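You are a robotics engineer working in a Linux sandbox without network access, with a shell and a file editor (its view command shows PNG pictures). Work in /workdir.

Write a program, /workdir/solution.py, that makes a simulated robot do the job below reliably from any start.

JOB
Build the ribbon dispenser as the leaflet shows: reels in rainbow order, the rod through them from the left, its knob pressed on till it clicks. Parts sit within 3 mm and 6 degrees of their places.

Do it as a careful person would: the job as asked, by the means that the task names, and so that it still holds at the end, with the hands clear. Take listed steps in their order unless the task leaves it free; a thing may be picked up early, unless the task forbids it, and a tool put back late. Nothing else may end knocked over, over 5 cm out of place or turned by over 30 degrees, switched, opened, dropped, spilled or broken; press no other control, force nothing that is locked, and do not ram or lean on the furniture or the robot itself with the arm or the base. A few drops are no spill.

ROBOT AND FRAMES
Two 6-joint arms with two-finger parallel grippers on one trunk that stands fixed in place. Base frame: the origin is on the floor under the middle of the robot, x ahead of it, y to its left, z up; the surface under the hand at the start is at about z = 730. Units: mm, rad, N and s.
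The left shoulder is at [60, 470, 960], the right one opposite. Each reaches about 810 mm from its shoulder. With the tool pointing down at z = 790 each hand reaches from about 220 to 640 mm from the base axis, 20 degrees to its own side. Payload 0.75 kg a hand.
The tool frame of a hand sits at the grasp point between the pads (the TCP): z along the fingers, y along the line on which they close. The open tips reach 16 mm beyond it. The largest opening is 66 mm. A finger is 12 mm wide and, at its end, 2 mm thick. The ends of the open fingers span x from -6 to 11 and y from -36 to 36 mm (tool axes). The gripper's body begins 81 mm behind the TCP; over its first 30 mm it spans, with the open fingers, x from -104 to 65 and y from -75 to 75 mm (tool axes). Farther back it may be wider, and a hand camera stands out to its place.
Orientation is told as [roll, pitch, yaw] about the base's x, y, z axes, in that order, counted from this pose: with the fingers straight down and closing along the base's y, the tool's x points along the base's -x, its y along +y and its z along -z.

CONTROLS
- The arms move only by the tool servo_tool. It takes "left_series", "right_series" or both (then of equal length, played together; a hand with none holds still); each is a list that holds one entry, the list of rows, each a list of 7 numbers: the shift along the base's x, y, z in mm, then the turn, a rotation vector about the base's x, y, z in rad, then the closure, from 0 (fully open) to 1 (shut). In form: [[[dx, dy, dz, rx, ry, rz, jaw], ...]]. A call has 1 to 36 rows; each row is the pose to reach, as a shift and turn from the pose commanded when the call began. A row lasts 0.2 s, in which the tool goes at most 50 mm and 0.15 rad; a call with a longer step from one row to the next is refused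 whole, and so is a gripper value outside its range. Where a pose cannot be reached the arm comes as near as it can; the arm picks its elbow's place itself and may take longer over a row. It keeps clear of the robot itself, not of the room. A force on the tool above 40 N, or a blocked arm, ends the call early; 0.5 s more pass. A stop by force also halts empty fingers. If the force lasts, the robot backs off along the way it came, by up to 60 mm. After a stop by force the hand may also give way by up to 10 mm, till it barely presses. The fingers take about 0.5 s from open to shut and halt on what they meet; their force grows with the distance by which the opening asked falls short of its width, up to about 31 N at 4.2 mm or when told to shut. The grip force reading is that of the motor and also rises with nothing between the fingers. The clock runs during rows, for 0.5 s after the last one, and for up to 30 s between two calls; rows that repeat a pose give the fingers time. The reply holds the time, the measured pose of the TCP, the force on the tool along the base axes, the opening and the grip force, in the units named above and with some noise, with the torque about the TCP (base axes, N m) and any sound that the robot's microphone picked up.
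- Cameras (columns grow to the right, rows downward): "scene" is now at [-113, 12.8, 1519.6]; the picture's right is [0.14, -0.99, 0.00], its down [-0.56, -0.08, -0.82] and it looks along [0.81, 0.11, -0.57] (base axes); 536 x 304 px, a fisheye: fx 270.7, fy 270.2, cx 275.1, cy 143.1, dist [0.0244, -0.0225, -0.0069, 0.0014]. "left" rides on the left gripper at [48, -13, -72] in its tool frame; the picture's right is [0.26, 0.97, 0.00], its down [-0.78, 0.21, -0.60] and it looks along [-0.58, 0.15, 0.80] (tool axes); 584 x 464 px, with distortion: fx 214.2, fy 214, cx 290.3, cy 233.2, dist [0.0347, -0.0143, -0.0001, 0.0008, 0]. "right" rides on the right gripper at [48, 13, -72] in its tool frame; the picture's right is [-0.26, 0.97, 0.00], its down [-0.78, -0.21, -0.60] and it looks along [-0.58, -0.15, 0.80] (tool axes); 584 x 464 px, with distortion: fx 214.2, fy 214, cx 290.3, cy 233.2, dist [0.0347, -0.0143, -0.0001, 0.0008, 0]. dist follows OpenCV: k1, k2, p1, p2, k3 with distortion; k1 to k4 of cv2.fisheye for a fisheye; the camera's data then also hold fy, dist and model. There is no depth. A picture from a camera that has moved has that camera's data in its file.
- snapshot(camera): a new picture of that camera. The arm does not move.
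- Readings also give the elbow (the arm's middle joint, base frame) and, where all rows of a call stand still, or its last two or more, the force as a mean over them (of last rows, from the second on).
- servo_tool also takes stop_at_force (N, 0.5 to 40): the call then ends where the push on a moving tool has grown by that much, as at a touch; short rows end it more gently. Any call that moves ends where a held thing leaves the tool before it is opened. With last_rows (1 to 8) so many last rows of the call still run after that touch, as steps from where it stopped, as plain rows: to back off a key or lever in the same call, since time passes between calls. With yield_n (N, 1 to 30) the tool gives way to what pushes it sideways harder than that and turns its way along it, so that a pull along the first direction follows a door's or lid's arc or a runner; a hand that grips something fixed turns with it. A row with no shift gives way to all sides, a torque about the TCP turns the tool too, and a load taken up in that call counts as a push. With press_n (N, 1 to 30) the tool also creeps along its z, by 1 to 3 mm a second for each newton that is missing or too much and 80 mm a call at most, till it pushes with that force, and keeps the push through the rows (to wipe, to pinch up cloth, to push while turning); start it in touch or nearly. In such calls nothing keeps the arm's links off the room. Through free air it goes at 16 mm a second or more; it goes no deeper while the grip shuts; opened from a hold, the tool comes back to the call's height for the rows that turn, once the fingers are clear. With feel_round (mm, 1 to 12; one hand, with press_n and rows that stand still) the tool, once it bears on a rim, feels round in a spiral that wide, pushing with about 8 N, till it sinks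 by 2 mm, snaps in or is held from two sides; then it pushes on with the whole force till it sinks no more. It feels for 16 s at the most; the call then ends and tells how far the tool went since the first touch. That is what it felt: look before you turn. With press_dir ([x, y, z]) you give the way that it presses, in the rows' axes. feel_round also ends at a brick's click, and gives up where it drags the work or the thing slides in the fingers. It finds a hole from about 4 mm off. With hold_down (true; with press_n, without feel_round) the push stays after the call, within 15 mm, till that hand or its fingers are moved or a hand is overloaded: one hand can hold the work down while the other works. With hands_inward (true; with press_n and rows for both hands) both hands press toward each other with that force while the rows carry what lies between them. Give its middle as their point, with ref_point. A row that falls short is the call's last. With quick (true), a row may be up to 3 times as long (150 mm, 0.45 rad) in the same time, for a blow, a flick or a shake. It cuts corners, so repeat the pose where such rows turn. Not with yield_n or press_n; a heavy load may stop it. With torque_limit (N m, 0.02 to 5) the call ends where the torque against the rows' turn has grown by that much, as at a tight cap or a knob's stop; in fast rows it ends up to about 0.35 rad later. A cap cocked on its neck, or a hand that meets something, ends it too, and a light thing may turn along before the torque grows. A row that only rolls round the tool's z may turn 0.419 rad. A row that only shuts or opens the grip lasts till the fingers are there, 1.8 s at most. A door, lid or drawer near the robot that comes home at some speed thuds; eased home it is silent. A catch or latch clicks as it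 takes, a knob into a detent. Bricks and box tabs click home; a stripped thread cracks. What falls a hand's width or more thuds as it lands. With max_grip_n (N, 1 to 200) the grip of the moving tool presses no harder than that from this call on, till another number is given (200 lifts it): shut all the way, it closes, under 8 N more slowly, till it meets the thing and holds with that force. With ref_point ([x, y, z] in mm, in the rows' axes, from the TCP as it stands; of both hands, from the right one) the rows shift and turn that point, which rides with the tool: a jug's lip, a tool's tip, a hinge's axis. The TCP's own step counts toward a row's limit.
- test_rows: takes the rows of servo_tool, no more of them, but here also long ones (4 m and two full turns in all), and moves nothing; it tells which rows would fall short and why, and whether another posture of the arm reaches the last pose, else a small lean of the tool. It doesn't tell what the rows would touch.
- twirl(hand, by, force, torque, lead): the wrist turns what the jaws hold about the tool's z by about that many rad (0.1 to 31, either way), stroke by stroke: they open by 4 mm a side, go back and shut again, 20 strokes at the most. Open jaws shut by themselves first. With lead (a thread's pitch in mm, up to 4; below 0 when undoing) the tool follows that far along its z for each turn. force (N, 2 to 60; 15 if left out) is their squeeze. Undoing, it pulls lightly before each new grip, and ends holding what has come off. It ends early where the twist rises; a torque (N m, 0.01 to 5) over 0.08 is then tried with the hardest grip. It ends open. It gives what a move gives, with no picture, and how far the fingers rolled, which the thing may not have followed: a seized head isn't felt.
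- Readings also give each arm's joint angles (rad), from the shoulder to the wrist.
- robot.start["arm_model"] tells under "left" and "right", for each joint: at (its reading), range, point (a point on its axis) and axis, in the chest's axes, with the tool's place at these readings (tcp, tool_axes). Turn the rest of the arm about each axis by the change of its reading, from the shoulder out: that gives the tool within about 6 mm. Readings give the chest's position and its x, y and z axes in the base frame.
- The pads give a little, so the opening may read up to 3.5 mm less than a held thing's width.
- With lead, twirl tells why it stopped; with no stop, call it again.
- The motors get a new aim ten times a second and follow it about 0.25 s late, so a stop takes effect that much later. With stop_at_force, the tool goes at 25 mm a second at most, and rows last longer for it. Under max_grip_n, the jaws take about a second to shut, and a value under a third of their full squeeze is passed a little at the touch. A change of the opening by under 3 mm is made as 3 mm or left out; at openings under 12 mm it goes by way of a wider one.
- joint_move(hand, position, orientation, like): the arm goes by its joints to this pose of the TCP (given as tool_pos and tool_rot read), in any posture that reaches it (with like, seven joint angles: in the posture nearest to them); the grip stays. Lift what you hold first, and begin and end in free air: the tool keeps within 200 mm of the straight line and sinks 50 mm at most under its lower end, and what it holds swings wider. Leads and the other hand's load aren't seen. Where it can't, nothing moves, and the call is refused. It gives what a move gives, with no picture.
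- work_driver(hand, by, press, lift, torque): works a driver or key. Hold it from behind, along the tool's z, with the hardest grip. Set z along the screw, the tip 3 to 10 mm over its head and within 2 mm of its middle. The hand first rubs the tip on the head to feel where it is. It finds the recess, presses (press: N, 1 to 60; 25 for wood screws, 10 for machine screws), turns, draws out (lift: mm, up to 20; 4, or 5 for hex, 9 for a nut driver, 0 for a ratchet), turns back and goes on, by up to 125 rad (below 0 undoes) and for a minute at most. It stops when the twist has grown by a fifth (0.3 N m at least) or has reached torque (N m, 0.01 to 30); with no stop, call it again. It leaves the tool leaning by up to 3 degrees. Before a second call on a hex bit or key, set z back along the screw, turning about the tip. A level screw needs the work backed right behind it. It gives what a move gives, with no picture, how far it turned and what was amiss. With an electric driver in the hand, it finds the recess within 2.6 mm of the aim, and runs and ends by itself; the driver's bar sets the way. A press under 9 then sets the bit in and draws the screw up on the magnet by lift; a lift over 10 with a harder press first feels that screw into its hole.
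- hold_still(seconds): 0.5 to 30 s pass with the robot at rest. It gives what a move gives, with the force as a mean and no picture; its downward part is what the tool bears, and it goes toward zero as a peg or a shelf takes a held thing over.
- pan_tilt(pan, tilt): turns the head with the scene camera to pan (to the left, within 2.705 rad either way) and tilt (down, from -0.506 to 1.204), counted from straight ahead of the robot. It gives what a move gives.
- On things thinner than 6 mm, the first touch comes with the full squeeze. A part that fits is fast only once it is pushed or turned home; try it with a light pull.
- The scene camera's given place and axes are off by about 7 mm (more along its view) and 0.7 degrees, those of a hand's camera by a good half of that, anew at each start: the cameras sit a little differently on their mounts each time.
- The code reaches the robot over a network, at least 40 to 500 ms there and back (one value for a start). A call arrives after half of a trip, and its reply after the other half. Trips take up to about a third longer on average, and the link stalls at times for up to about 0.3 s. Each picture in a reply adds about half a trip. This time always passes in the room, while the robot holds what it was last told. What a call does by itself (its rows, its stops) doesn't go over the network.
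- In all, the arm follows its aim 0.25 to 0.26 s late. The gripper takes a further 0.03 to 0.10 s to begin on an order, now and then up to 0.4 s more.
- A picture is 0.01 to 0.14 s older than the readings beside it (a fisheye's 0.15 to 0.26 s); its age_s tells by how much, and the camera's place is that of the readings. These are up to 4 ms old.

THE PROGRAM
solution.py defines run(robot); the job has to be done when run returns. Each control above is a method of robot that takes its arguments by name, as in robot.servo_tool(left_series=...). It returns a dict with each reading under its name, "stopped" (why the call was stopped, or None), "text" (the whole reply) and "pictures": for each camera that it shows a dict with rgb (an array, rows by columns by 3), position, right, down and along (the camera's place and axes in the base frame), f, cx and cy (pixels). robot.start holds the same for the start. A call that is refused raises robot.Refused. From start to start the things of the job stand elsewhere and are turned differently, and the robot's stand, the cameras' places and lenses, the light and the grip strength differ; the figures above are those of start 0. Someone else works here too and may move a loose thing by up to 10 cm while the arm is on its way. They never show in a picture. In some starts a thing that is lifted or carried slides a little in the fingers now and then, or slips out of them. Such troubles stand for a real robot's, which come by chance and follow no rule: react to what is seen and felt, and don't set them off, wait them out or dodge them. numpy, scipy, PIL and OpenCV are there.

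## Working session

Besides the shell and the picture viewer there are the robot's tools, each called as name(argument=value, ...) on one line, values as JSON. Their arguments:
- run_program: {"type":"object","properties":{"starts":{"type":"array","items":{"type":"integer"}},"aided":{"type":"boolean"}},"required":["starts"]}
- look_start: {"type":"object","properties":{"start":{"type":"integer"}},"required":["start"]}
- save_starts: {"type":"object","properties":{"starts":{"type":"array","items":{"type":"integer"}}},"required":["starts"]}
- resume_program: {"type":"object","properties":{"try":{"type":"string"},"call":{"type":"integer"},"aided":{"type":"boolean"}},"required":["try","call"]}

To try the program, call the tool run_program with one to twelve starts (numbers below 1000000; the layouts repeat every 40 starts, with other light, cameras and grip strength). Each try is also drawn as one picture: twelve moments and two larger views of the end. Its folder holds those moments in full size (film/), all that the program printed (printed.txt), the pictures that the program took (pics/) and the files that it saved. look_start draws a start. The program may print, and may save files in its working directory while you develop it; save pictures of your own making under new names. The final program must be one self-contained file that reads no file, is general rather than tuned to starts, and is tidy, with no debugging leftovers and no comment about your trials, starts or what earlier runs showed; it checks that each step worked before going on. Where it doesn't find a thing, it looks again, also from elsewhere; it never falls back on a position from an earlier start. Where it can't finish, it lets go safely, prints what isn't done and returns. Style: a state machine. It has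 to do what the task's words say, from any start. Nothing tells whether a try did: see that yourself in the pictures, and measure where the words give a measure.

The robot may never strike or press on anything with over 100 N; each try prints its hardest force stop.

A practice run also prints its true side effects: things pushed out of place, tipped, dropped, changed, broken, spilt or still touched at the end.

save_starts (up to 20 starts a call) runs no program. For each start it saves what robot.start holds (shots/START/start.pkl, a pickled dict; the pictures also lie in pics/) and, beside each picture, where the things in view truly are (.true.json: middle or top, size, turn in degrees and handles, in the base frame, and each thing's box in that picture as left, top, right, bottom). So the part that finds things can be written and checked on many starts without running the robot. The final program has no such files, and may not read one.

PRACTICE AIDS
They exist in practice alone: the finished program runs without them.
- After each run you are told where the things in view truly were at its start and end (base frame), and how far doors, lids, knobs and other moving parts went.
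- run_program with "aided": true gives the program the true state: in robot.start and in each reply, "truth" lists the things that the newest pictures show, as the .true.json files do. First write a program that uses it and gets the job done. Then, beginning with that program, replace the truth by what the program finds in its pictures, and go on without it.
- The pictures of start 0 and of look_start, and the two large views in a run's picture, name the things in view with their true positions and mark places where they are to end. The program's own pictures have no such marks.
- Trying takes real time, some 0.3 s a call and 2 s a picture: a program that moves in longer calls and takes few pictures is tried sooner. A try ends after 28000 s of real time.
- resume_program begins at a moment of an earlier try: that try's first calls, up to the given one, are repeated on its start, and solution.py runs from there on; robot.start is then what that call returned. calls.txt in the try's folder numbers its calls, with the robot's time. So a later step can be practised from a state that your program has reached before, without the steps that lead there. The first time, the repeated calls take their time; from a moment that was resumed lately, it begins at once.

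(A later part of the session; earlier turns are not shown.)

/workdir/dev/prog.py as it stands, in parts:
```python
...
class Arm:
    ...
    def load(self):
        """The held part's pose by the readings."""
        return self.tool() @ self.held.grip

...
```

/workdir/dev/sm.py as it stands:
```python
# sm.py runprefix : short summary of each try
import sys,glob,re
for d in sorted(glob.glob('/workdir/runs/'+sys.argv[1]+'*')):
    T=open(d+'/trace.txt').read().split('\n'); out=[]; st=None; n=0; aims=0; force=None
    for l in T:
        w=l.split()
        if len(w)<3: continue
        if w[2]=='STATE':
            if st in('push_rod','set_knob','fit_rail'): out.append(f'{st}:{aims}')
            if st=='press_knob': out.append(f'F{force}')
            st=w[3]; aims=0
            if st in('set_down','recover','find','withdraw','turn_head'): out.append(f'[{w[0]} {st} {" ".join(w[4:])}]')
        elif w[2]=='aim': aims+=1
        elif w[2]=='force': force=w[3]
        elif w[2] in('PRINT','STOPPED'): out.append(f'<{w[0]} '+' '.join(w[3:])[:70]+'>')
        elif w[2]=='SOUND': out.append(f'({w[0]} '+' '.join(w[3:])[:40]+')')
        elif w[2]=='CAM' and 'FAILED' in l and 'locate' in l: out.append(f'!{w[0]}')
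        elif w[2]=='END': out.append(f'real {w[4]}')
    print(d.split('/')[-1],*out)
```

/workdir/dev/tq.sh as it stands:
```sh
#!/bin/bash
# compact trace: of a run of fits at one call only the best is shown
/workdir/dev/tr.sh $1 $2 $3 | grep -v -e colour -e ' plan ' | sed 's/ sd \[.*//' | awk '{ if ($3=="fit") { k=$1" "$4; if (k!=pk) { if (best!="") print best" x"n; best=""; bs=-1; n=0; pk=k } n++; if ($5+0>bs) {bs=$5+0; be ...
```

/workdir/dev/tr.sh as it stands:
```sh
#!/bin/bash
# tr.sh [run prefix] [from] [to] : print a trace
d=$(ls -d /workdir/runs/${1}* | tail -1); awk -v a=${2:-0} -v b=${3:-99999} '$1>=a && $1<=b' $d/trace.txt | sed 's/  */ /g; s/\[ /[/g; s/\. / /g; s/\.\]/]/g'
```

run_program(starts=[18,25,34,38,20,13,14,16,17,19,21,22])

```text
start 18: the program ran to its end; ended at 986 s after 373 calls; force stops 0; side effects: none; picture: runs/035_start18/film.png
truly, at the start (base frame, mm): end cheek middle [575.0, 310.0, 777.0], turned -90.0 degrees; end cheek middle [575.0, 230.0, 777.0], turned -90.0 degrees; red satin reel middle [575.0, -240.0, 763.0], turned 9.0 degrees; orange satin reel middle [475.0, -300.0, 763.0], turned 11.0 degrees; yellow satin reel middle [475.0, -180.0, 763.0], turned 16.0 degrees; green satin reel middle [575.0, -180.0, 763.0], turned 12.0 degrees; blue satin reel middle [475.0, -240.0, 763.0], turned 13.0 degrees; purple satin reel middle [575.0, -300.0, 763.0], turned 8.0 degrees; reel rod middle [404.0, 267.0, 753.0], turned 0.0 degrees; tie rail middle [390.0, -85.0, 741.0], turned 100.0 degrees; rod knob middle [371.0, -240.0, 747.0], turned 180.0 degrees; ribbon project board middle [470.0, 20.0, 741.0], turned -90.0 degrees; dispenser base middle [500.0, 0.0, 752.0], turned -90.0 degrees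; folded yellow t-shirt middle [505.0, -504.0, 761.0], turned -89.0 degrees; folded yellow t-shirt middle [515.0, -500.0, 740.0], turned -91.0 degrees
truly, at the end (base frame, mm): end cheek middle [500.0, 76.0, 781.0], turned -90.0 degrees; end cheek middle [500.0, -77.0, 781.0], turned -90.0 degrees; red satin reel middle [500.0, 56.0, 779.0], turned 0.0 degrees; orange satin reel middle [500.0, 34.0, 779.0], turned 0.0 degrees; yellow satin reel middle [500.0, 11.0, 779.0], turned 0.0 degrees; green satin reel middle [500.0, -12.0, 779.0], turned -180.0 degrees; blue satin reel middle [500.0, -34.0, 779.0], turned -180.0 degrees; purple satin reel middle [500.0, -57.0, 779.0], turned -180.0 degrees; reel rod middle [500.0, 4.0, 778.0], turned 1.0 degrees; tie rail middle [501.0, 1.0, 819.0], turned 90.0 degrees; folded yellow t-shirt middle [505.0, -504.0, 761.0], turned -89.0 degrees; folded yellow t-shirt middle [515.0, -500.0, 740.0], turned -91.0 degrees
the rail has not gone onto both pegs
the dispenser is built

start 25: the program ran to its end; ended at 867 s after 382 calls; force stops 0; side effects: none; picture: runs/035_start25/film.png
truly, at the start (base frame, mm): end cheek middle [525.0, 260.0, 777.0], turned -90.0 degrees; end cheek middle [525.0, 180.0, 777.0], turned -90.0 degrees; red satin reel middle [525.0, -290.0, 763.0], turned 9.0 degrees; orange satin reel middle [425.0, -350.0, 763.0], turned 11.0 degrees; yellow satin reel middle [425.0, -230.0, 763.0], turned 17.0 degrees; green satin reel middle [525.0, -230.0, 763.0], turned 12.0 degrees; blue satin reel middle [425.0, -290.0, 763.0], turned 13.0 degrees; purple satin reel middle [525.0, -350.0, 763.0], turned 8.0 degrees; reel rod middle [354.0, 217.0, 753.0], turned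 0.0 degrees; tie rail middle [311.0, -12.0, 741.0], turned 83.0 degrees; rod knob middle [321.0, -290.0, 747.0], turned 180.0 degrees; ribbon project board middle [420.0, -30.0, 741.0], turned -90.0 degrees; dispenser base middle [450.0, -50.0, 752.0], turned -90.0 degrees; folded yellow t-shirt middle [455.0, -555.0, 761.0], turned -89.0 degrees; folded yellow t-shirt middle [465.0, -551.0, 740.0], turned -91.0 degrees
truly, at the end (base frame, mm): end cheek middle [450.0, 26.0, 781.0], turned -90.0 degrees; end cheek middle [449.0, -127.0, 781.0], turned -90.0 degrees; red satin reel middle [449.0, 7.0, 779.0], turned 180.0 degrees; orange satin reel middle [449.0, -17.0, 779.0], turned 180.0 degrees; yellow satin reel middle [449.0, -40.0, 779.0], turned 0.0 degrees; green satin reel middle [449.0, -62.0, 779.0], turned 0.0 degrees; blue satin reel middle [449.0, -85.0, 779.0], turned 180.0 degrees; purple satin reel middle [449.0, -108.0, 779.0], turned 0.0 degrees; reel rod middle [449.0, -46.0, 778.0], turned 0.0 degrees; tie rail middle [449.0, -50.0, 819.0], turned 90.0 degrees; rod knob middle [448.0, -142.0, 778.0], turned 0.0 degrees; folded yellow t-shirt middle [455.0, -555.0, 761.0], turned -89.0 degrees; folded yellow t-shirt middle [465.0, -551.0, 740.0], turned -91.0 degrees
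the rail has not gone onto both pegs
the dispenser is built

start 34: the program ran to its end; ended at 3287 s after 734 calls; force stops 0; side effects: none; picture: runs/035_start34/film.png
truly, at the start (base frame, mm): end cheek middle [525.0, 360.0, 777.0], turned -90.0 degrees; end cheek middle [525.0, 280.0, 777.0], turned -90.0 degrees; red satin reel middle [525.0, -190.0, 763.0], turned 9.0 degrees; orange satin reel middle [425.0, -250.0, 763.0], turned 10.0 degrees; yellow satin reel middle [425.0, -130.0, 763.0], turned 15.0 degrees; green satin reel middle [525.0, -130.0, 763.0], turned 11.0 degrees; blue satin reel middle [425.0, -190.0, 763.0], turned 12.0 degrees; purple satin reel middle [525.0, -250.0, 763.0], turned 7.0 degrees; reel rod middle [354.0, 317.0, 753.0], turned 0.0 degrees; tie rail middle [338.0, 79.0, 741.0], turned -58.0 degrees; rod knob middle [321.0, -190.0, 747.0], turned 180.0 degrees; ribbon project board middle [420.0, 70.0, 741.0], turned -90.0 degrees; dispenser base middle [450.0, 50.0, 752.0], turned -90.0 degrees
truly, at the end (base frame, mm): end cheek middle [460.0, 113.0, 773.0], turned -7.0 degrees; end cheek middle [450.0, -28.0, 781.0], turned -90.0 degrees; red satin reel middle [525.0, -191.0, 763.0], turned 180.0 degrees; orange satin reel middle [425.0, -251.0, 763.0], turned 180.0 degrees; yellow satin reel middle [425.0, -131.0, 763.0], turned 1.0 degrees; green satin reel middle [525.0, -131.0, 763.0], turned 180.0 degrees; blue satin reel middle [425.0, -191.0, 763.0], turned 1.0 degrees; purple satin reel middle [525.0, -251.0, 763.0], turned 180.0 degrees; reel rod middle [354.0, 316.0, 753.0], turned 0.0 degrees; tie rail middle [338.0, 78.0, 741.0], turned -58.0 degrees; rod knob middle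 [322.0, -192.0, 747.0], turned 180.0 degrees; folded yellow t-shirt middle [455.0, -455.0, 761.0], turned -89.0 degrees; ribbon project board middle [420.0, 69.0, 741.0], turned -90.0 degrees; folded yellow t-shirt middle [465.0, -450.0, 740.0], turned -91.0 degrees; dispenser base middle [450.0, 48.0, 752.0], turned -90.0 degrees
the cheek is not seen to sit as it should
the cheek has to be done again
a pose was out of reach
a pose was out of reach
a pose was out of reach
a pose was out of reach
no grasp is found for the cheek
a pose was out of reach
a pose was out of reach
a pose was out of reach
it found no way there; nothing moved
it found no way there; nothing moved
it found no way there; nothing moved
not done: cheek, red reel, orange reel, yellow reel, green reel, blue reel, purple reel, rod, knob, tie rail

start 38: the program ran to its end; ended at 890 s after 393 calls; force stops 0; side effects: none; picture: runs/035_start38/film.png
truly, at the start (base frame, mm): end cheek middle [625.0, 210.0, 777.0], turned -90.0 degrees; end cheek middle [625.0, 130.0, 777.0], turned -90.0 degrees; red satin reel middle [625.0, -340.0, 763.0], turned 9.0 degrees; orange satin reel middle [525.0, -400.0, 763.0], turned 10.0 degrees; yellow satin reel middle [525.0, -280.0, 763.0], turned 15.0 degrees; green satin reel middle [625.0, -280.0, 763.0], turned 11.0 degrees; blue satin reel middle [525.0, -340.0, 763.0], turned 12.0 degrees; purple satin reel middle [625.0, -400.0, 763.0], turned 7.0 degrees; reel rod middle [454.0, 167.0, 753.0], turned 0.0 degrees; tie rail middle [455.0, -65.0, 741.0], turned 108.0 degrees; rod knob middle [421.0, -340.0, 747.0], turned 180.0 degrees; dispenser base middle [550.0, -100.0, 752.0], turned -90.0 degrees; ribbon project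 board middle [520.0, -80.0, 741.0], turned -90.0 degrees; folded yellow t-shirt middle [555.0, -605.0, 761.0], turned -89.0 degrees; folded yellow t-shirt middle [565.0, -601.0, 740.0], turned -91.0 degrees
truly, at the end (base frame, mm): end cheek middle [550.0, -24.0, 781.0], turned -90.0 degrees; end cheek middle [550.0, -177.0, 781.0], turned -90.0 degrees; red satin reel middle [550.0, -45.0, 779.0], turned 0.0 degrees; orange satin reel middle [550.0, -67.0, 779.0], turned 0.0 degrees; yellow satin reel middle [550.0, -90.0, 779.0], turned -180.0 degrees; green satin reel middle [550.0, -112.0, 779.0], turned -180.0 degrees; blue satin reel middle [550.0, -134.0, 779.0], turned -180.0 degrees; purple satin reel middle [550.0, -157.0, 779.0], turned -180.0 degrees; reel rod middle [549.0, -97.0, 778.0], turned 0.0 degrees; tie rail middle [550.0, -101.0, 819.0], turned 90.0 degrees; folded yellow t-shirt middle [555.0, -605.0, 761.0], turned -89.0 degrees; folded yellow t-shirt middle [565.0, -601.0, 740.0], turned -91.0 degrees
the dispenser is built

start 20: the program ran to its end; ended at 1077 s after 467 calls; force stops 0; side effects: none; picture: runs/035_start20/film.png
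truly, at the start (base frame, mm): end cheek middle [625.0, 210.0, 777.0], turned -90.0 degrees; end cheek middle [625.0, 130.0, 777.0], turned -90.0 degrees; red satin reel middle [625.0, -340.0, 763.0], turned 10.0 degrees; orange satin reel middle [525.0, -400.0, 763.0], turned 11.0 degrees; yellow satin reel middle [525.0, -280.0, 763.0], turned 17.0 degrees; green satin reel middle [625.0, -280.0, 763.0], turned 12.0 degrees; blue satin reel middle [525.0, -340.0, 763.0], turned 13.0 degrees; purple satin reel middle [625.0, -400.0, 763.0], turned 8.0 degrees; reel rod middle [454.0, 167.0, 753.0], turned 0.0 degrees; tie rail middle [424.0, -191.0, 741.0], turned 118.0 degrees; rod knob middle [421.0, -340.0, 747.0], turned 180.0 degrees; dispenser base middle [550.0, -100.0, 752.0], turned -90.0 degrees; ribbon project board middle [520.0, -80.0, 741.0], turned -90.0 degrees; folded yellow t-shirt middle [555.0, -605.0, 761.0], turned -89.0 degrees; folded yellow t-shirt middle [565.0, -601.0, 740.0], turned -91.0 degrees
truly, at the end (base frame, mm): end cheek middle [550.0, -24.0, 781.0], turned -90.0 degrees; end cheek middle [550.0, -177.0, 781.0], turned -90.0 degrees; red satin reel middle [549.0, -44.0, 779.0], turned 0.0 degrees; orange satin reel middle [549.0, -67.0, 779.0], turned 0.0 degrees; yellow satin reel middle [549.0, -89.0, 779.0], turned 0.0 degrees; green satin reel middle [549.0, -112.0, 779.0], turned 180.0 degrees; blue satin reel middle [549.0, -134.0, 779.0], turned 0.0 degrees; purple satin reel middle [549.0, -157.0, 779.0], turned 0.0 degrees; reel rod middle [550.0, -96.0, 778.0], turned 0.0 degrees; tie rail middle [549.0, -101.0, 819.0], turned -90.0 degrees; folded yellow t-shirt middle [555.0, -605.0, 761.0], turned -89.0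 degrees; folded yellow t-shirt middle [565.0, -601.0, 740.0], turned -91.0 degrees; dispenser base middle [549.0, -101.0, 752.0], turned -90.0 degrees
the cheek has slid in the fingers
the rail has not gone onto both pegs
the rail has not gone onto both pegs
the rail has not gone onto both pegs
the dispenser is built

start 13: the program ran to its end; ended at 556 s after 236 calls; force stops 0; side effects: none; picture: runs/035_start13/film.png
truly, at the start (base frame, mm): end cheek middle [475.0, 160.0, 777.0], turned -90.0 degrees; end cheek middle [475.0, 80.0, 777.0], turned -90.0 degrees; red satin reel middle [475.0, -390.0, 763.0], turned 10.0 degrees; orange satin reel middle [375.0, -450.0, 763.0], turned 11.0 degrees; yellow satin reel middle [375.0, -330.0, 763.0], turned 17.0 degrees; green satin reel middle [475.0, -330.0, 763.0], turned 12.0 degrees; blue satin reel middle [375.0, -390.0, 763.0], turned 13.0 degrees; purple satin reel middle [475.0, -450.0, 763.0], turned 8.0 degrees; reel rod middle [304.0, 117.0, 753.0], turned 0.0 degrees; tie rail middle [268.0, -204.0, 741.0], turned -141.0 degrees; rod knob middle [271.0, -390.0, 747.0], turned 180.0 degrees; ribbon project board middle [370.0, -130.0, 741.0], turned -90.0 degrees; dispenser base middle [400.0, -150.0, 752.0], turned -90.0 degrees; folded yellow t-shirt middle [405.0, -655.0, 761.0], turned -89.0 degrees; folded yellow t-shirt middle [415.0, -651.0, 740.0], turned -91.0 degrees; dispenser leaflet middle [715.0, -55.0, 863.0], turned -86.0 degrees
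truly, at the end (base frame, mm): end cheek middle [475.0, 160.0, 777.0], turned -90.0 degrees; end cheek middle [235.0, -104.0, 777.0], turned -90.0 degrees; red satin reel middle [475.0, -390.0, 763.0], turned 4.0 degrees; orange satin reel middle [375.0, -450.0, 763.0], turned 3.0 degrees; yellow satin reel middle [375.0, -330.0, 763.0], turned 5.0 degrees; green satin reel middle [475.0, -330.0, 763.0], turned 5.0 degrees; blue satin reel middle [375.0, -390.0, 763.0], turned 4.0 degrees; purple satin reel middle [475.0, -450.0, 763.0], turned 3.0 degrees; reel rod middle [304.0, 117.0, 753.0], turned 0.0 degrees; tie rail middle [268.0, -204.0, 741.0], turned -141.0 degrees; rod knob middle [271.0, -390.0, 747.0], turned 180.0 degrees; folded yellow t-shirt middle [405.0, -655.0, 761.0], turned -89.0 degrees; folded yellow t-shirt middle [415.0, -651.0, 740.0], turned -91.0 degrees; dispenser base middle [400.0, -150.0, 752.0], turned -90.0 degrees; ribbon project board middle [370.0, -130.0, 741.0], turned -90.0 degrees
the cheek has slid in the fingers
a pose was out of reach
a pose was out of reach
a pose was out of reach
a pose was out of reach
a pose was out of reach
a pose was out of reach
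a pose was out of reach
a pose was out of reach
a pose was out of reach
a pose was out of reach
a pose was out of reach
a pose was out of reach
a pose was out of reach
a pose was out of reach
a pose was out of reach
a pose was out of reach
a pose was out of reach
a pose was out of reach
not done: cheek, cheek, red reel, orange reel, yellow reel, green reel, blue reel, purple reel, rod, knob, tie rail

start 14: the program ran to its end; ended at 478 s after 150 calls; force stops 0; side effects: rd cheek1 on the floor; picture: runs/035_start14/film.png
truly, at the start (base frame, mm): end cheek middle [525.0, 310.0, 777.0], turned -90.0 degrees; end cheek middle [525.0, 230.0, 777.0], turned -90.0 degrees; red satin reel middle [525.0, -240.0, 763.0], turned 9.0 degrees; orange satin reel middle [425.0, -300.0, 763.0], turned 10.0 degrees; yellow satin reel middle [425.0, -180.0, 763.0], turned 15.0 degrees; green satin reel middle [525.0, -180.0, 763.0], turned 11.0 degrees; blue satin reel middle [425.0, -240.0, 763.0], turned 12.0 degrees; purple satin reel middle [525.0, -300.0, 763.0], turned 8.0 degrees; reel rod middle [354.0, 267.0, 753.0], turned 0.0 degrees; tie rail middle [356.0, -75.0, 741.0], turned 89.0 degrees; rod knob middle [321.0, -240.0, 747.0], turned 180.0 degrees; ribbon project board middle [420.0, 20.0, 741.0], turned -90.0 degrees; dispenser base middle [450.0, 0.0, 752.0], turned -90.0 degrees; folded yellow t-shirt middle [455.0, -505.0, 761.0], turned -89.0 degrees; folded yellow t-shirt middle [465.0, -501.0, 740.0], turned -91.0 degrees
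truly, at the end (base frame, mm): end cheek middle [525.0, 310.0, 777.0], turned -90.0 degrees; red satin reel middle [525.0, -240.0, 763.0], turned 1.0 degrees; orange satin reel middle [425.0, -300.0, 763.0], turned 2.0 degrees; yellow satin reel middle [425.0, -180.0, 763.0], turned 5.0 degrees; green satin reel middle [525.0, -180.0, 763.0], turned 1.0 degrees; blue satin reel middle [425.0, -240.0, 763.0], turned 3.0 degrees; purple satin reel middle [525.0, -300.0, 763.0], turned 1.0 degrees; reel rod middle [354.0, 267.0, 753.0], turned 0.0 degrees; tie rail middle [356.0, -75.0, 741.0], turned 89.0 degrees; rod knob middle [321.0, -241.0, 747.0], turned 180.0 degrees; ribbon project board middle [420.0, 20.0, 741.0], turned -90.0 degrees; dispenser base middle [450.0, 0.0, 752.0], turned -90.0 degrees; folded yellow t-shirt middle [455.0, -505.0, 761.0], turned -89.0 degrees; folded yellow t-shirt middle [465.0, -501.0, 740.0], turned -91.0 degrees
the cheek is not where it was set down
a pose was out of reach
a pose was out of reach
a pose was out of reach
a pose was out of reach
a pose was out of reach
a pose was out of reach
a pose was out of reach
a pose was out of reach
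it found no way there; nothing moved
it found no way there; nothing moved
it found no way there; nothing moved
not done: cheek, cheek, red reel, orange reel, yellow reel, green reel, blue reel, purple reel, rod, knob, tie rail

start 16: the program ran to its end; ended at 1113 s after 471 calls; force stops 0; side effects: none; picture: runs/035_start16/film.png
truly, at the start (base frame, mm): end cheek middle [575.0, 160.0, 777.0], turned -90.0 degrees; end cheek middle [575.0, 80.0, 777.0], turned -90.0 degrees; red satin reel middle [575.0, -390.0, 763.0], turned 8.0 degrees; orange satin reel middle [475.0, -450.0, 763.0], turned 10.0 degrees; yellow satin reel middle [475.0, -330.0, 763.0], turned 14.0 degrees; green satin reel middle [575.0, -330.0, 763.0], turned 10.0 degrees; blue satin reel middle [475.0, -390.0, 763.0], turned 11.0 degrees; purple satin reel middle [575.0, -450.0, 763.0], turned 7.0 degrees; reel rod middle [404.0, 117.0, 753.0], turned 0.0 degrees; tie rail middle [365.0, -150.0, 741.0], turned -92.0 degrees; rod knob middle [371.0, -390.0, 747.0], turned 180.0 degrees; ribbon project board middle [470.0, -130.0, 741.0], turned -90.0 degrees; dispenser base middle [500.0, -150.0, 752.0], turned -90.0 degrees; folded yellow t-shirt middle [505.0, -655.0, 761.0], turned -89.0 degrees; folded yellow t-shirt middle [515.0, -651.0, 740.0], turned -91.0 degrees
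truly, at the end (base frame, mm): end cheek middle [500.0, -74.0, 781.0], turned -90.0 degrees; end cheek middle [500.0, -227.0, 781.0], turned -90.0 degrees; red satin reel middle [499.0, -95.0, 779.0], turned 0.0 degrees; orange satin reel middle [499.0, -118.0, 779.0], turned -180.0 degrees; yellow satin reel middle [499.0, -140.0, 779.0], turned 0.0 degrees; green satin reel middle [499.0, -162.0, 779.0], turned -180.0 degrees; blue satin reel middle [499.0, -184.0, 779.0], turned -180.0 degrees; purple satin reel middle [499.0, -207.0, 779.0], turned -180.0 degrees; reel rod middle [501.0, -147.0, 778.0], turned 0.0 degrees; tie rail middle [499.0, -151.0, 819.0], turned -90.0 degrees; folded yellow t-shirt middle [505.0, -655.0, 761.0], turned -89.0 degrees; folded yellow t-shirt middle [515.0, -651.0, 740.0], turned -91.0 degrees; dispenser base middle [499.0, -151.0, 752.0], turned -90.0 degrees; ribbon project board middle [470.0, -130.0, 741.0], turned -90.0 degrees
the knob has not clicked
the knob is not where it was set down
the dispenser is built

start 17: the program ran to its end; ended at 841 s after 349 calls; force stops 0; side effects: none; picture: runs/035_start17/film.png
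truly, at the start (base frame, mm): end cheek middle [475.0, 210.0, 777.0], turned -90.0 degrees; end cheek middle [475.0, 130.0, 777.0], turned -90.0 degrees; red satin reel middle [475.0, -340.0, 763.0], turned 9.0 degrees; orange satin reel middle [375.0, -400.0, 763.0], turned 10.0 degrees; yellow satin reel middle [375.0, -280.0, 763.0], turned 16.0 degrees; green satin reel middle [475.0, -280.0, 763.0], turned 12.0 degrees; blue satin reel middle [375.0, -340.0, 763.0], turned 12.0 degrees; purple satin reel middle [475.0, -400.0, 763.0], turned 7.0 degrees; reel rod middle [304.0, 167.0, 753.0], turned 0.0 degrees; tie rail middle [278.0, -67.0, 741.0], turned 124.0 degrees; rod knob middle [271.0, -340.0, 747.0], turned 180.0 degrees; ribbon project board middle [370.0, -80.0, 741.0], turned -90.0 degrees; dispenser base middle [400.0, -100.0, 752.0], turned -90.0 degrees; folded yellow t-shirt middle [405.0, -605.0, 761.0], turned -89.0 degrees; folded yellow t-shirt middle [415.0, -601.0, 740.0], turned -91.0 degrees; yellow t-shirt middle [717.0, -559.0, 766.0], its own corners (two of the hem, then the upper outer ends) [[796.0, -555.0, 735.0], [724.0, -563.0, 735.0], [668.0, -461.0, 735.0], [772.0, -636.0, 735.0]], the middle of its top edge [633.0, -536.0, 739.0], 20% lying open
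truly, at the end (base frame, mm): end cheek middle [400.0, -24.0, 781.0], turned -90.0 degrees; end cheek middle [401.0, -177.0, 781.0], turned -90.0 degrees; red satin reel middle [400.0, -44.0, 779.0], turned -180.0 degrees; orange satin reel middle [401.0, -67.0, 779.0], turned 0.0 degrees; yellow satin reel middle [401.0, -90.0, 779.0], turned 0.0 degrees; green satin reel middle [401.0, -112.0, 779.0], turned 0.0 degrees; blue satin reel middle [401.0, -135.0, 779.0], turned -180.0 degrees; purple satin reel middle [401.0, -158.0, 779.0], turned 0.0 degrees; reel rod middle [401.0, -97.0, 778.0], turned 1.0 degrees; tie rail middle [401.0, -101.0, 819.0], turned -90.0 degrees; rod knob middle [402.0, -194.0, 778.0], turned -179.0 degrees; folded yellow t-shirt middle [405.0, -605.0, 761.0], turned -89.0 degrees; folded yellow t-shirt middle [415.0, -601.0, 740.0], turned -91.0 degrees; dispenser base middle [401.0, -101.0, 752.0], turned -90.0 degrees; ribbon project board middle [371.0, -80.0, 741.0], turned -90.0 degrees
the dispenser is built

start 19: the program ran to its end; ended at 931 s after 395 calls; force stops 0; side effects: none; picture: runs/035_start19/film.png
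truly, at the start (base frame, mm): end cheek middle [575.0, 260.0, 777.0], turned -90.0 degrees; end cheek middle [575.0, 180.0, 777.0], turned -90.0 degrees; red satin reel middle [575.0, -290.0, 763.0], turned 9.0 degrees; orange satin reel middle [475.0, -350.0, 763.0], turned 10.0 degrees; yellow satin reel middle [475.0, -230.0, 763.0], turned 15.0 degrees; green satin reel middle [575.0, -230.0, 763.0], turned 11.0 degrees; blue satin reel middle [475.0, -290.0, 763.0], turned 12.0 degrees; purple satin reel middle [575.0, -350.0, 763.0], turned 7.0 degrees; reel rod middle [404.0, 217.0, 753.0], turned 0.0 degrees; tie rail middle [416.0, -79.0, 741.0], turned 90.0 degrees; rod knob middle [371.0, -290.0, 747.0], turned 180.0 degrees; dispenser base middle [500.0, -50.0, 752.0], turned -90.0 degrees; ribbon project board middle [470.0, -30.0, 741.0], turned -90.0 degrees
truly, at the end (base frame, mm): end cheek middle [500.0, 26.0, 781.0], turned -90.0 degrees; end cheek middle [500.0, -127.0, 781.0], turned -90.0 degrees; red satin reel middle [500.0, 5.0, 779.0], turned 0.0 degrees; orange satin reel middle [500.0, -17.0, 779.0], turned 0.0 degrees; yellow satin reel middle [500.0, -39.0, 779.0], turned 0.0 degrees; green satin reel middle [500.0, -61.0, 779.0], turned 0.0 degrees; blue satin reel middle [500.0, -84.0, 779.0], turned 0.0 degrees; purple satin reel middle [500.0, -107.0, 779.0], turned 0.0 degrees; reel rod middle [501.0, -47.0, 778.0], turned 0.0 degrees; tie rail middle [500.0, -50.0, 819.0], turned 90.0 degrees; rod knob middle [501.0, -143.0, 778.0], turned 180.0 degrees; folded yellow t-shirt middle [505.0, -555.0, 761.0], turned -89.0 degrees; folded yellow t-shirt middle [515.0, -551.0, 740.0], turned -91.0 degrees
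stopped in row 6 (right hand): the held thing left the tool; the commanded pose is now the measured one
the rail has not gone onto both pegs
the dispenser is built

start 21: the program ran to its end; ended at 878 s after 352 calls; force stops 0; side effects: none; picture: runs/035_start21/film.png
truly, at the start (base frame, mm): end cheek middle [575.0, 260.0, 777.0], turned -90.0 degrees; end cheek middle [575.0, 180.0, 777.0], turned -90.0 degrees; red satin reel middle [575.0, -290.0, 763.0], turned 8.0 degrees; orange satin reel middle [475.0, -350.0, 763.0], turned 10.0 degrees; yellow satin reel middle [475.0, -230.0, 763.0], turned 14.0 degrees; green satin reel middle [575.0, -230.0, 763.0], turned 10.0 degrees; blue satin reel middle [475.0, -290.0, 763.0], turned 11.0 degrees; purple satin reel middle [575.0, -350.0, 763.0], turned 7.0 degrees; reel rod middle [404.0, 217.0, 753.0], turned 0.0 degrees; tie rail middle [365.0, -50.0, 741.0], turned -92.0 degrees; rod knob middle [371.0, -290.0, 747.0], turned 180.0 degrees; folded yellow t-shirt middle [505.0, -555.0, 761.0], turned -89.0 degrees; folded yellow t-shirt middle [515.0, -551.0, 740.0], turned -91.0 degrees; ribbon project board middle [470.0, -30.0, 741.0], turned -90.0 degrees; dispenser base middle [500.0, -50.0, 752.0], turned -90.0 degrees
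truly, at the end (base frame, mm): end cheek middle [500.0, 26.0, 781.0], turned -90.0 degrees; end cheek middle [500.0, -127.0, 781.0], turned -90.0 degrees; red satin reel middle [500.0, 7.0, 779.0], turned 0.0 degrees; orange satin reel middle [500.0, -17.0, 779.0], turned 0.0 degrees; yellow satin reel middle [500.0, -39.0, 779.0], turned 0.0 degrees; green satin reel middle [500.0, -61.0, 779.0], turned -180.0 degrees; blue satin reel middle [500.0, -85.0, 779.0], turned -180.0 degrees; purple satin reel middle [500.0, -108.0, 779.0], turned 0.0 degrees; reel rod middle [500.0, -46.0, 778.0], turned 0.0 degrees; tie rail middle [500.0, -50.0, 819.0], turned -90.0 degrees; folded yellow t-shirt middle [505.0, -555.0, 761.0], turned -89.0 degrees; folded yellow t-shirt middle [515.0, -551.0, 740.0], turned -91.0 degrees
the dispenser is built

start 22: the program ran to its end; ended at 838 s after 364 calls; force stops 0; side effects: none; picture: runs/035_start22/film.png
truly, at the start (base frame, mm): end cheek middle [525.0, 310.0, 777.0], turned -90.0 degrees; end cheek middle [525.0, 230.0, 777.0], turned -90.0 degrees; red satin reel middle [525.0, -240.0, 763.0], turned 8.0 degrees; orange satin reel middle [425.0, -300.0, 763.0], turned 10.0 degrees; yellow satin reel middle [425.0, -180.0, 763.0], turned 14.0 degrees; green satin reel middle [525.0, -180.0, 763.0], turned 10.0 degrees; blue satin reel middle [425.0, -240.0, 763.0], turned 11.0 degrees; purple satin reel middle [525.0, -300.0, 763.0], turned 7.0 degrees; reel rod middle [354.0, 267.0, 753.0], turned 0.0 degrees; tie rail middle [315.0, 0.0, 741.0], turned -92.0 degrees; rod knob middle [321.0, -240.0, 747.0], turned 180.0 degrees; ribbon project board middle [420.0, 20.0, 741.0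], turned -90.0 degrees; dispenser base middle [450.0, 0.0, 752.0], turned -90.0 degrees; folded yellow t-shirt middle [455.0, -505.0, 761.0], turned -89.0 degrees; folded yellow t-shirt middle [465.0, -501.0, 740.0], turned -91.0 degrees
truly, at the end (base frame, mm): end cheek middle [449.0, 76.0, 781.0], turned -90.0 degrees; end cheek middle [450.0, -77.0, 781.0], turned -90.0 degrees; red satin reel middle [450.0, 56.0, 779.0], turned -180.0 degrees; orange satin reel middle [450.0, 34.0, 779.0], turned 0.0 degrees; yellow satin reel middle [450.0, 12.0, 779.0], turned 0.0 degrees; green satin reel middle [450.0, -11.0, 779.0], turned 0.0 degrees; blue satin reel middle [450.0, -35.0, 779.0], turned -180.0 degrees; purple satin reel middle [450.0, -57.0, 779.0], turned -1.0 degrees; reel rod middle [450.0, 3.0, 778.0], turned 0.0 degrees; tie rail middle [450.0, 0.0, 819.0], turned -90.0 degrees; rod knob middle [451.0, -93.0, 778.0], turned -180.0 degrees; folded yellow t-shirt middle [455.0, -505.0, 761.0], turned -89.0 degrees; folded yellow t-shirt middle [465.0, -501.0, 740.0], turned -91.0 degrees
the dispenser is built
```

```bash
cd /workdir; python3 dev/sm.py 035 | cut -c1-700; dev/tq.sh 035_start14 36 70 | cut -c1-125
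```

```text
035_start13 [40 set_down cheek] <42 the cheek has slid in the fingers> [42 recover cheek] [43 withdraw cheek] [45 set_down cheek] <52 a pose was out of reach> [52 recover cheek] [53 withdraw cheek] [55 set_down cheek] <62 a pose was out of reach> [62 recover cheek] [63 withdraw cheek] [65 set_down cheek] !71 <72 a pose was out of reach> [72 recover cheek] [73 withdraw cheek] [75 set_down cheek] !80 <81 a pose was out of reach> [81 recover cheek] [82 withdraw cheek] [84 set_down cheek] !89 <90 a pose was out of reach> [90 recover cheek] [91 withdraw cheek] [93 set_down cheek] <100 a pose was out of reach> [100 recover cheek] [101 withdraw cheek] [103 set_down cheek] !108 <109 a pose was out o
035_start14 [40 set_down cheek] <50 the cheek is not where it was set down> [50 recover cheek] [53 find cheek] (73 ['heard: thud']) <73 a pose was out of reach> [73 recover cheek] [74 find cheek] <76 a pose was out of reach> [76 recover cheek] [77 find cheek] <98 a pose was out of reach> [98 recover cheek] [99 find cheek] <101 a pose was out of reach> [101 recover cheek] [102 find cheek] <120 a pose was out of reach> [120 recover cheek] [121 find cheek] <123 a pose was out of reach> [123 recover cheek] [124 find cheek] <141 a pose was out of reach> [141 recover cheek] [142 find cheek] <144 a pose was out of reach> [144 recover cheek] [145 find cheek] <145 it found no way there; nothing moved
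035_start16 [42 set_down cheek] [86 set_down cheek] push_rod:18 set_knob:7 <328 stopped in row 8 (left hand): the arm was blocked (hand on something o> <329 the knob has not clicked> F16.0 [329 recover knob] [331 withdraw knob] [333 set_down knob] <346 the knob is not where it was set down> [346 recover knob] [347 find knob] [365 set_down knob] [374 find knob] set_knob:11 (422 ['heard: snap']) F16.0 fit_rail:2 <471 the dispenser is built> real 1299
035_start17 [40 set_down cheek] push_rod:21 set_knob:2 (299 ['heard: snap']) F16.0 fit_rail:4 <349 the dispenser is built> real 989
035_start18 [40 set_down cheek] push_rod:20 set_knob:2 <295 stopped in row 8 (left hand): the arm was blocked (hand on something o> <296 stopped in row 8 (left hand): the arm was blocked (hand on something o> (296 ['heard: snap']) F16.0 <343 the rail has not gone onto both pegs> fit_rail:6 [343 recover tie rail] [344 withdraw tie rail] fit_rail:6 <373 the dispenser is built> real 1174
035_start19 [39 set_down cheek] push_rod:13 set_knob:2 (292 ['heard: snap']) F16.0 <328 stopped in row 6 (right hand): the held thing left the tool; the comma> <328 stopped in row 6 (right hand): the held thing left the tool; the comma> [328 recover tie rail] [331 find tie rail] <364 the rail has not gone onto both pegs> fit_rail:6 [364 recover tie rail] [365 withdraw tie rail] fit_rail:6 <395 the dispenser is built> real 1070
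035_start20 !20 [40 set_down cheek] <42 the cheek has slid in the fingers> [42 recover cheek] [43 withdraw cheek] [45 set_down cheek] [54 find cheek] [103 set_down cheek] push_rod:16 set_knob:4 (343 ['heard: snap']) F16.0 <378 the rail has not gone onto both pegs> fit_rail:5 [378 recover tie rail] [379 withdraw tie rail] <394 the rail has not gone onto both pegs> fit_rail:6 [394 recover tie rail] [395 withdraw tie rail] <411 the rail has not gone onto both pegs> fit_rail:6 [411 recover tie rail] [412 withdraw tie rail] [414 set_down tie rail] [423 find tie rail] fit_rail:6 <467 the dispenser is built> real 1275
035_start21 [39 set_down cheek] push_rod:16 set_knob:2 (298 ['heard: snap']) F16.0 fit_rail:3 <352 the dispenser is built> real 1011
035_start22 [39 set_down cheek] push_rod:18 set_knob:5 (305 ['heard: snap']) F16.0 fit_rail:3 <364 the dispenser is built> real 940
035_start25 [38 set_down cheek] push_rod:26 set_knob:4 (312 ['heard: snap']) F16.0 <355 the rail has not gone onto both pegs> fit_rail:6 [355 recover tie rail] [356 withdraw tie rail] fit_rail:2 <382 the dispenser is built> real 1018
035_start34 <71 the cheek is not seen to sit as it should> <71 the cheek has to be done again> [71 recover cheek] [74 find cheek] <202 a pose was out of reach> [202 recover cheek] [203 find cheek] <205 a pose was out of reach> [205 recover cheek] [206 find cheek] <382 a pose was out of reach> [382 recover cheek] [383 find cheek] <385 a pose was out of reach> [385 recover cheek] [386 find cheek] <479 no grasp is found for the cheek> [479 recover cheek] [480 find cheek] <547 a pose was out of reach> [547 recover cheek] [548 find cheek] <550 a pose was out of reach> [550 recover cheek] [551 find cheek] <728 a pose was out of reach> [728 recover cheek] [729 find cheek] <729 it found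 no way there
035_start38 [41 set_down cheek] [88 set_down cheek] push_rod:35 set_knob:7 (344 ['heard: snap']) F11.0 fit_rail:6 <393 the dispenser is built> real 1128
36 cam 1.06 0/1 [-0.2 -0.3 -0.4 0.1 0 0.1] s0 0.3s
36 fit CHEEK 91 0.63 [-0.1 0.2 0.1 0.3 0.1 -0.1] x1
37 jaw l 0 9.0
38 cam 1.06 0/1 [0.2 -0.4 -0.2 0.1 -0.1 0.1] s0 0.3s
38 fit CHEEK 63 0.53 [0.3 0.5 0.1 1 -0.1 0.1] x1
39 move l 7 at [77.9 231.1 83.8] err [-0.5 0.1 0.9 0.1 -0 0 ] F [2 -1 -2]
39 STATE review_grip cheek
40 cam 1.21 0/1 [0.2 -0.3 -0.5 -0 0 0 ] s0 0.4s
40 fit CHEEK 69 0.55 [-0 0 -0 -0 -0 -0] x5
40 STATE set_down cheek
41 move l 21 at [-161.9 1.1 70.4] err [-0.3 0.8 -2.2 0.2 0 -0.1] F [0 1 2]
42 cam 1.00 0/1 [0 0.4 0.8 0.1 0.1 -0 ] s1 0.7s
42 fit CHEEK 73 0.55 [-0.1 0 -0 -0.1 -0.1 -0.1] x5
43 move l 3 at [-161.8 1.4 49.7] err [-0.2 1 -1.9 0.5 -0 -0.1] F [0 1 1]
44 move l 1 at [-161.5 0.9 50.7] err [0 0.5 -0.8 0.3 -0.1 -0.1] F [2 -2 -3]
45 cam 0.99 0/1 [-0.1 0 0.1 0 0.1 -0 ] s0 0.7s
45 fit CHEEK 74 0.58 [-0 0 -0 -0 -0 -0] x5
46 press l err [-1.2 1.5 -0.4 0.3 0.1 -0.2] want [-0 -0 -1] F [-2 4 7]
46 STATE release cheek
48 jaw l 26 26.0
49 move l 9 at [-161.9 -0.3 99.8] err [0.4 -2.1 2.2 -0.4 -0.3 -0.1] F [1 -3 -2]
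49 STATE check cheek
50 cam 0.91 0/11 [-0.1 0.2 0.2 -0 0 -0.1] s0 2.1s
50 fit CHEEK 9 0.08 [-0.2 -0.2 -0.2 0.5 -0.1 -0.1] x1
50 PRINT the cheek is not where it was set down
50 STATE recover cheek
52 jaw l 40.0 39.9
53 move l 8 at [-162.2 1.6 140 ] err [-0.1 0.3 0.7 -0 -0.2 0.1] F [0 -1 -3]
53 STATE find cheek
54 move l 6 at [-220 -19.7 112.1] err [1.5 -0 -0.2 0.1 0 0.2] F [-2 4 0]
55 cam 1.06 0/1 [0.1 0.6 0 0 0 -0 ] s0 0.1s
55 fit CHEEK 39 0.29 [-3.9 2.8 -0.1 0.4 -0.1 -4.2] x38
55 spot cheek True 1 [-174.8 -75 41.4] [-1 0.2 -0 ]
57 move l 48 at [-115.6 419 255.8] err [1.2 -0.1 0.6 -0 0.1 -0.4] F [4 -1 0]
59 move r 38 at [-215.3 -61.3 100.9] err [1.3 1.4 1.9 0.4 -0.3 -0.1] F [-2 -2 0]
60 cam 0.84 0/11 [-0.3 -0.2 0.6 0.1 0 0.1] s0 3.3s
61 move r 17 at [-196 -112.1 100.7] err [1.8 -0.1 1.7 0.2 -0.2 0.2] F [1 1 2]
62 cam 0.89 0/11 [-0 0.2 0.6 0.1 0.1 0 ] s0 1.9s
64 move r 30 at [-175.5 -30.2 98.3] err [-1.4 1.2 -0.7 0.3 -0.1 -0.1] F [-1 -2 1]
65 cam 0.97 0/1 [0.8 0.5 1.7 0.3 -0.1 -0.1] s3 0.2s
65 fit CHEEK 48 0.08 [-0.2 1.6 -0.3 0.5 3.6 4 ] x39
65 spot cheek False 4 False False
66 move r 23 at [-204.3 -45.8 112.4] err [0.3 -1.1 0.1 -0.3 -0 -0.2] F [-1 -2 0]
67 cam 0.92 0/11 [-0.5 -0.2 -0.5 -0.1 0.1 -0 ] s1 5.6s
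67 fit CHEEK 8 0.05 [-3.1 -0 -0.8 -0.7 -1.9 -0.6] x2
67 spot cheek False 1 False False
69 move r 40 at [-120.1 -408.7 253.1] err [0.8 -0.3 0.1 0.1 0.2 -0.2] F [4 1 0]
```

```bash
cd /workdir; dev/tq.sh 035_start13 40 66 | cut -c1-125; python3 - <<'E'
import pickle
for s in (13,14,34):
    L=pickle.load(open(f'/workdir/runs/035_start{s}/log.pkl','rb')); k=0
    for n,name,a,r in L:
        if 'out of reach' in r['text']:
            i=r['text'].index('out of reach'); print(s,n,name,list(a)[:2],len(list(a.values())[0][0]),r['text'][max(0,i-150):i+250].replace('\n',' | ')); k+=1
            if k>1: break
E
```

```text
40 cam 1.12 0/1 [0.1 -0.1 -0.3 0 -0.1 0 ] s0 0.1s
40 fit CHEEK 85 0.61 [-0.5 -0.1 0.2 0.1 -0.7 0.1] x5
40 STATE set_down cheek
41 move l 17 at [-149.4 90.2 71.6] err [-0.7 0.2 -0.8 -0.1 0.4 -0.1] F [0 7 1]
42 cam 1.00 0/1 [0.1 -0.1 0.8 -0.1 0.1 -0 ] s0 0.1s
42 fit CHEEK 76 0.54 [-3.1 0.6 -0.5 -0.5 -2.5 0.7] x5
42 PRINT the cheek has slid in the fingers
42 STATE recover cheek
43 STATE withdraw cheek
44 move l 3 at [-149.4 90.1 77.8] err [-0.2 0.2 -0.1 0 -0.1 -0 ] F [1 -4 -3]
44 STATE review_grip cheek
45 cam 1.00 0/1 [0.4 0 0.5 -0.1 0.1 0 ] s0 0.1s
45 fit CHEEK 77 0.56 [0.2 -0 -1.3 -0.1 0.2 -0.2] x5
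45 STATE set_down cheek
46 move l 11 at [-165.3 45.2 75.9] err [-1.1 0.3 -2.1 -0 0.3 -0.2] F [-1 9 1]
47 cam 0.88 0/11 [0.1 0 0.3 0 0.1 0 ] s0 2.4s
47 fit CHEEK 81 0.58 [0.1 -0.1 -1.5 -0.1 0.1 -0.3] x5
48 move l 3 at [-165.1 45.4 54.6] err [-1.4 0.4 -0.9 0.2 0.3 0.1] F [0 2 1]
49 move l 1 at [-162.5 45.5 53.8] err [1.3 0.5 -1.8 -0.1 -0 -0.1] F [2 -10 -2]
50 move l 1 at [-162.4 45.7 54.7] err [1.3 0.8 -0.9 0 -0 -0.1] F [0 -2 1]
51 cam 0.72 0/21 [-0.2 -0 0.3 -0 0 -0 ] s0 5.9s
51 fit CHEEK 84 0.60 [0.1 -0.1 -1.2 -0 0.1 0 ] x5
52 PRINT a pose was out of reach
52 STATE recover cheek
53 STATE withdraw cheek
54 move l 6 at [-164.9 47.2 65.7] err [-1.5 2.1 -9.7 1.2 0.1 0.1] F [0 -1 -3]
54 STATE review_grip cheek
55 cam 0.75 0/21 [0.4 0.2 0 -0 0.1 0 ] s0 10.9s
55 fit CHEEK 74 0.53 [0.1 -0 0.1 0 0 -0 ] x5
55 STATE set_down cheek
57 move l 2 at [-163.5 46.8 71.9] err [-0.1 1.7 -3.6 0.7 0.1 0.1] F [0 0 -3]
58 cam 0.88 0/11 [0.3 -0 -0.1 0 0 0 ] s0 4.6s
58 fit CHEEK 90 0.64 [0.2 -0 0.2 0.1 0.4 0 ] x5
59 move l 3 at [-162.5 45.1 53.7] err [0.9 0 -1 0.2 -0 0.4] F [0 0 2]
60 cam 0.72 0/21 [-0.4 -0.2 0.2 0 0 -0 ] s0 7.3s
60 fit CHEEK 82 0.58 [-0.2 0 -0.2 -0.1 -0.3 0.1] x5
61 press l err [0.2 1 -0.7 0 -0 0.1] want [-0 -0 -1] F [2 -10 0]
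61 STATE release cheek
62 PRINT a pose was out of reach
62 STATE recover cheek
63 STATE withdraw cheek
64 move l 6 at [-164.5 48.6 66.4] err [-1.1 3.5 -9.1 0.9 0.4 -0 ] F [0 -4 -3]
64 STATE review_grip cheek
65 cam 0.80 0/11 [0.3 -0.2 0.2 -0 0.1 0 ] s0 3.4s
65 fit CHEEK 79 0.58 [0.5 0 -0.2 0 0.8 -0.1] x5
65 STATE set_down cheek
13 52 servo_tool ['left_series'] 5 er_width: 9.0 | left_finger_force: 28.2 | left_joint angles: [1.381, 1.107, 0.0, 0.698, -0.34, 1.278, 1.422] | left_elbow: [116.2, 180.0, 1040.9] | left hand out of reach, approached as far as the arm can: row 4 (row 4: the arm would meet the robot's body; short by 5.0 mm and 0.0 rad) | right_tool_pos: [330.1, -411.2, 990.1] | right_tool_rot: [-0.002, 0.002, 0.001] | right_force: [2.9, 1.4, 0.4] | right_ft_torque
13 62 servo_tool ['left_series'] 5 r_width: 9.3 | left_finger_force: 27.9 | left_joint angles: [1.384, 1.108, 0.0, 0.702, -0.351, 1.279, 1.431] | left_elbow: [114.9, 180.0, 1039.9] | left hand out of reach, approached as far as the arm can: row 1 (row 1: the arm would meet the robot's body; short by 4.0 mm and 0.0 rad) | right_tool_pos: [330.0, -411.2, 990.1] | right_tool_rot: [-0.002, 0.003, 0.001] | right_force: [4.5, 0.7, 0.8] | right_ft_torque
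14 73 servo_tool ['left_series'] 23 er_width: 65.9 | left_finger_force: 0.0 | left_joint angles: [1.339, 0.771, 0.0, 1.068, 0.126, 1.222, 1.255] | left_elbow: [118.0, 225.2, 1132.8] | left hand out of reach, approached as far as the arm can: row 22 (row 22: the arm would meet the robot's body; short by 15.0 mm and 0.0 rad) | right_tool_pos: [331.0, -410.2, 990.2] | right_tool_rot: [0.002, 0.002, -0.004] | right_force: [2.7, 0.4, 1.5] | right_ft_tor
14 76 servo_tool ['left_series'] 5 per_width: 65.9 | left_finger_force: 0.1 | left_joint angles: [1.347, 0.771, 0.0, 1.07, 0.101, 1.218, 1.274] | left_elbow: [116.0, 223.9, 1134.0] | left hand out of reach, approached as far as the arm can: row 2 (row 2: the arm would meet the robot's body; short by 10.0 mm and 0.017 rad) | right_tool_pos: [331.0, -410.2, 990.2] | right_tool_rot: [0.002, 0.002, -0.004] | right_force: [3.7, 0.7, 1.0] | right_ft_tor
34 202 servo_tool ['left_series'] 36 er_width: 65.8 | left_finger_force: 0.0 | left_joint angles: [0.935, 0.091, 0.0, 2.449, 0.112, 0.613, 1.028] | left_elbow: [111.0, 400.1, 1253.3] | left hand out of reach, approached as far as the arm can: row 34 (row 34: the arm would meet the robot's body; short by 4.0 mm and 0.017 rad) | right_tool_pos: [330.7, -410.1, 990.5] | right_tool_rot: [0.0, -0.005, 0.003] | right_force: [2.5, 1.7, 0.5] | right_ft_torq
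34 205 servo_tool ['left_series'] 11 per_width: 65.8 | left_finger_force: 0.0 | left_joint angles: [0.935, 0.091, 0.0, 2.449, 0.11, 0.613, 1.026] | left_elbow: [111.0, 400.1, 1253.3] | left hand out of reach, approached as far as the arm can: row 2 (row 2: the arm would meet the robot's body; short by 8.0 mm and 0.017 rad) | right_tool_pos: [330.7, -410.1, 990.5] | right_tool_rot: [0.0, -0.005, 0.003] | right_force: [3.3, 0.6, 0.0] | right_ft_torque
```

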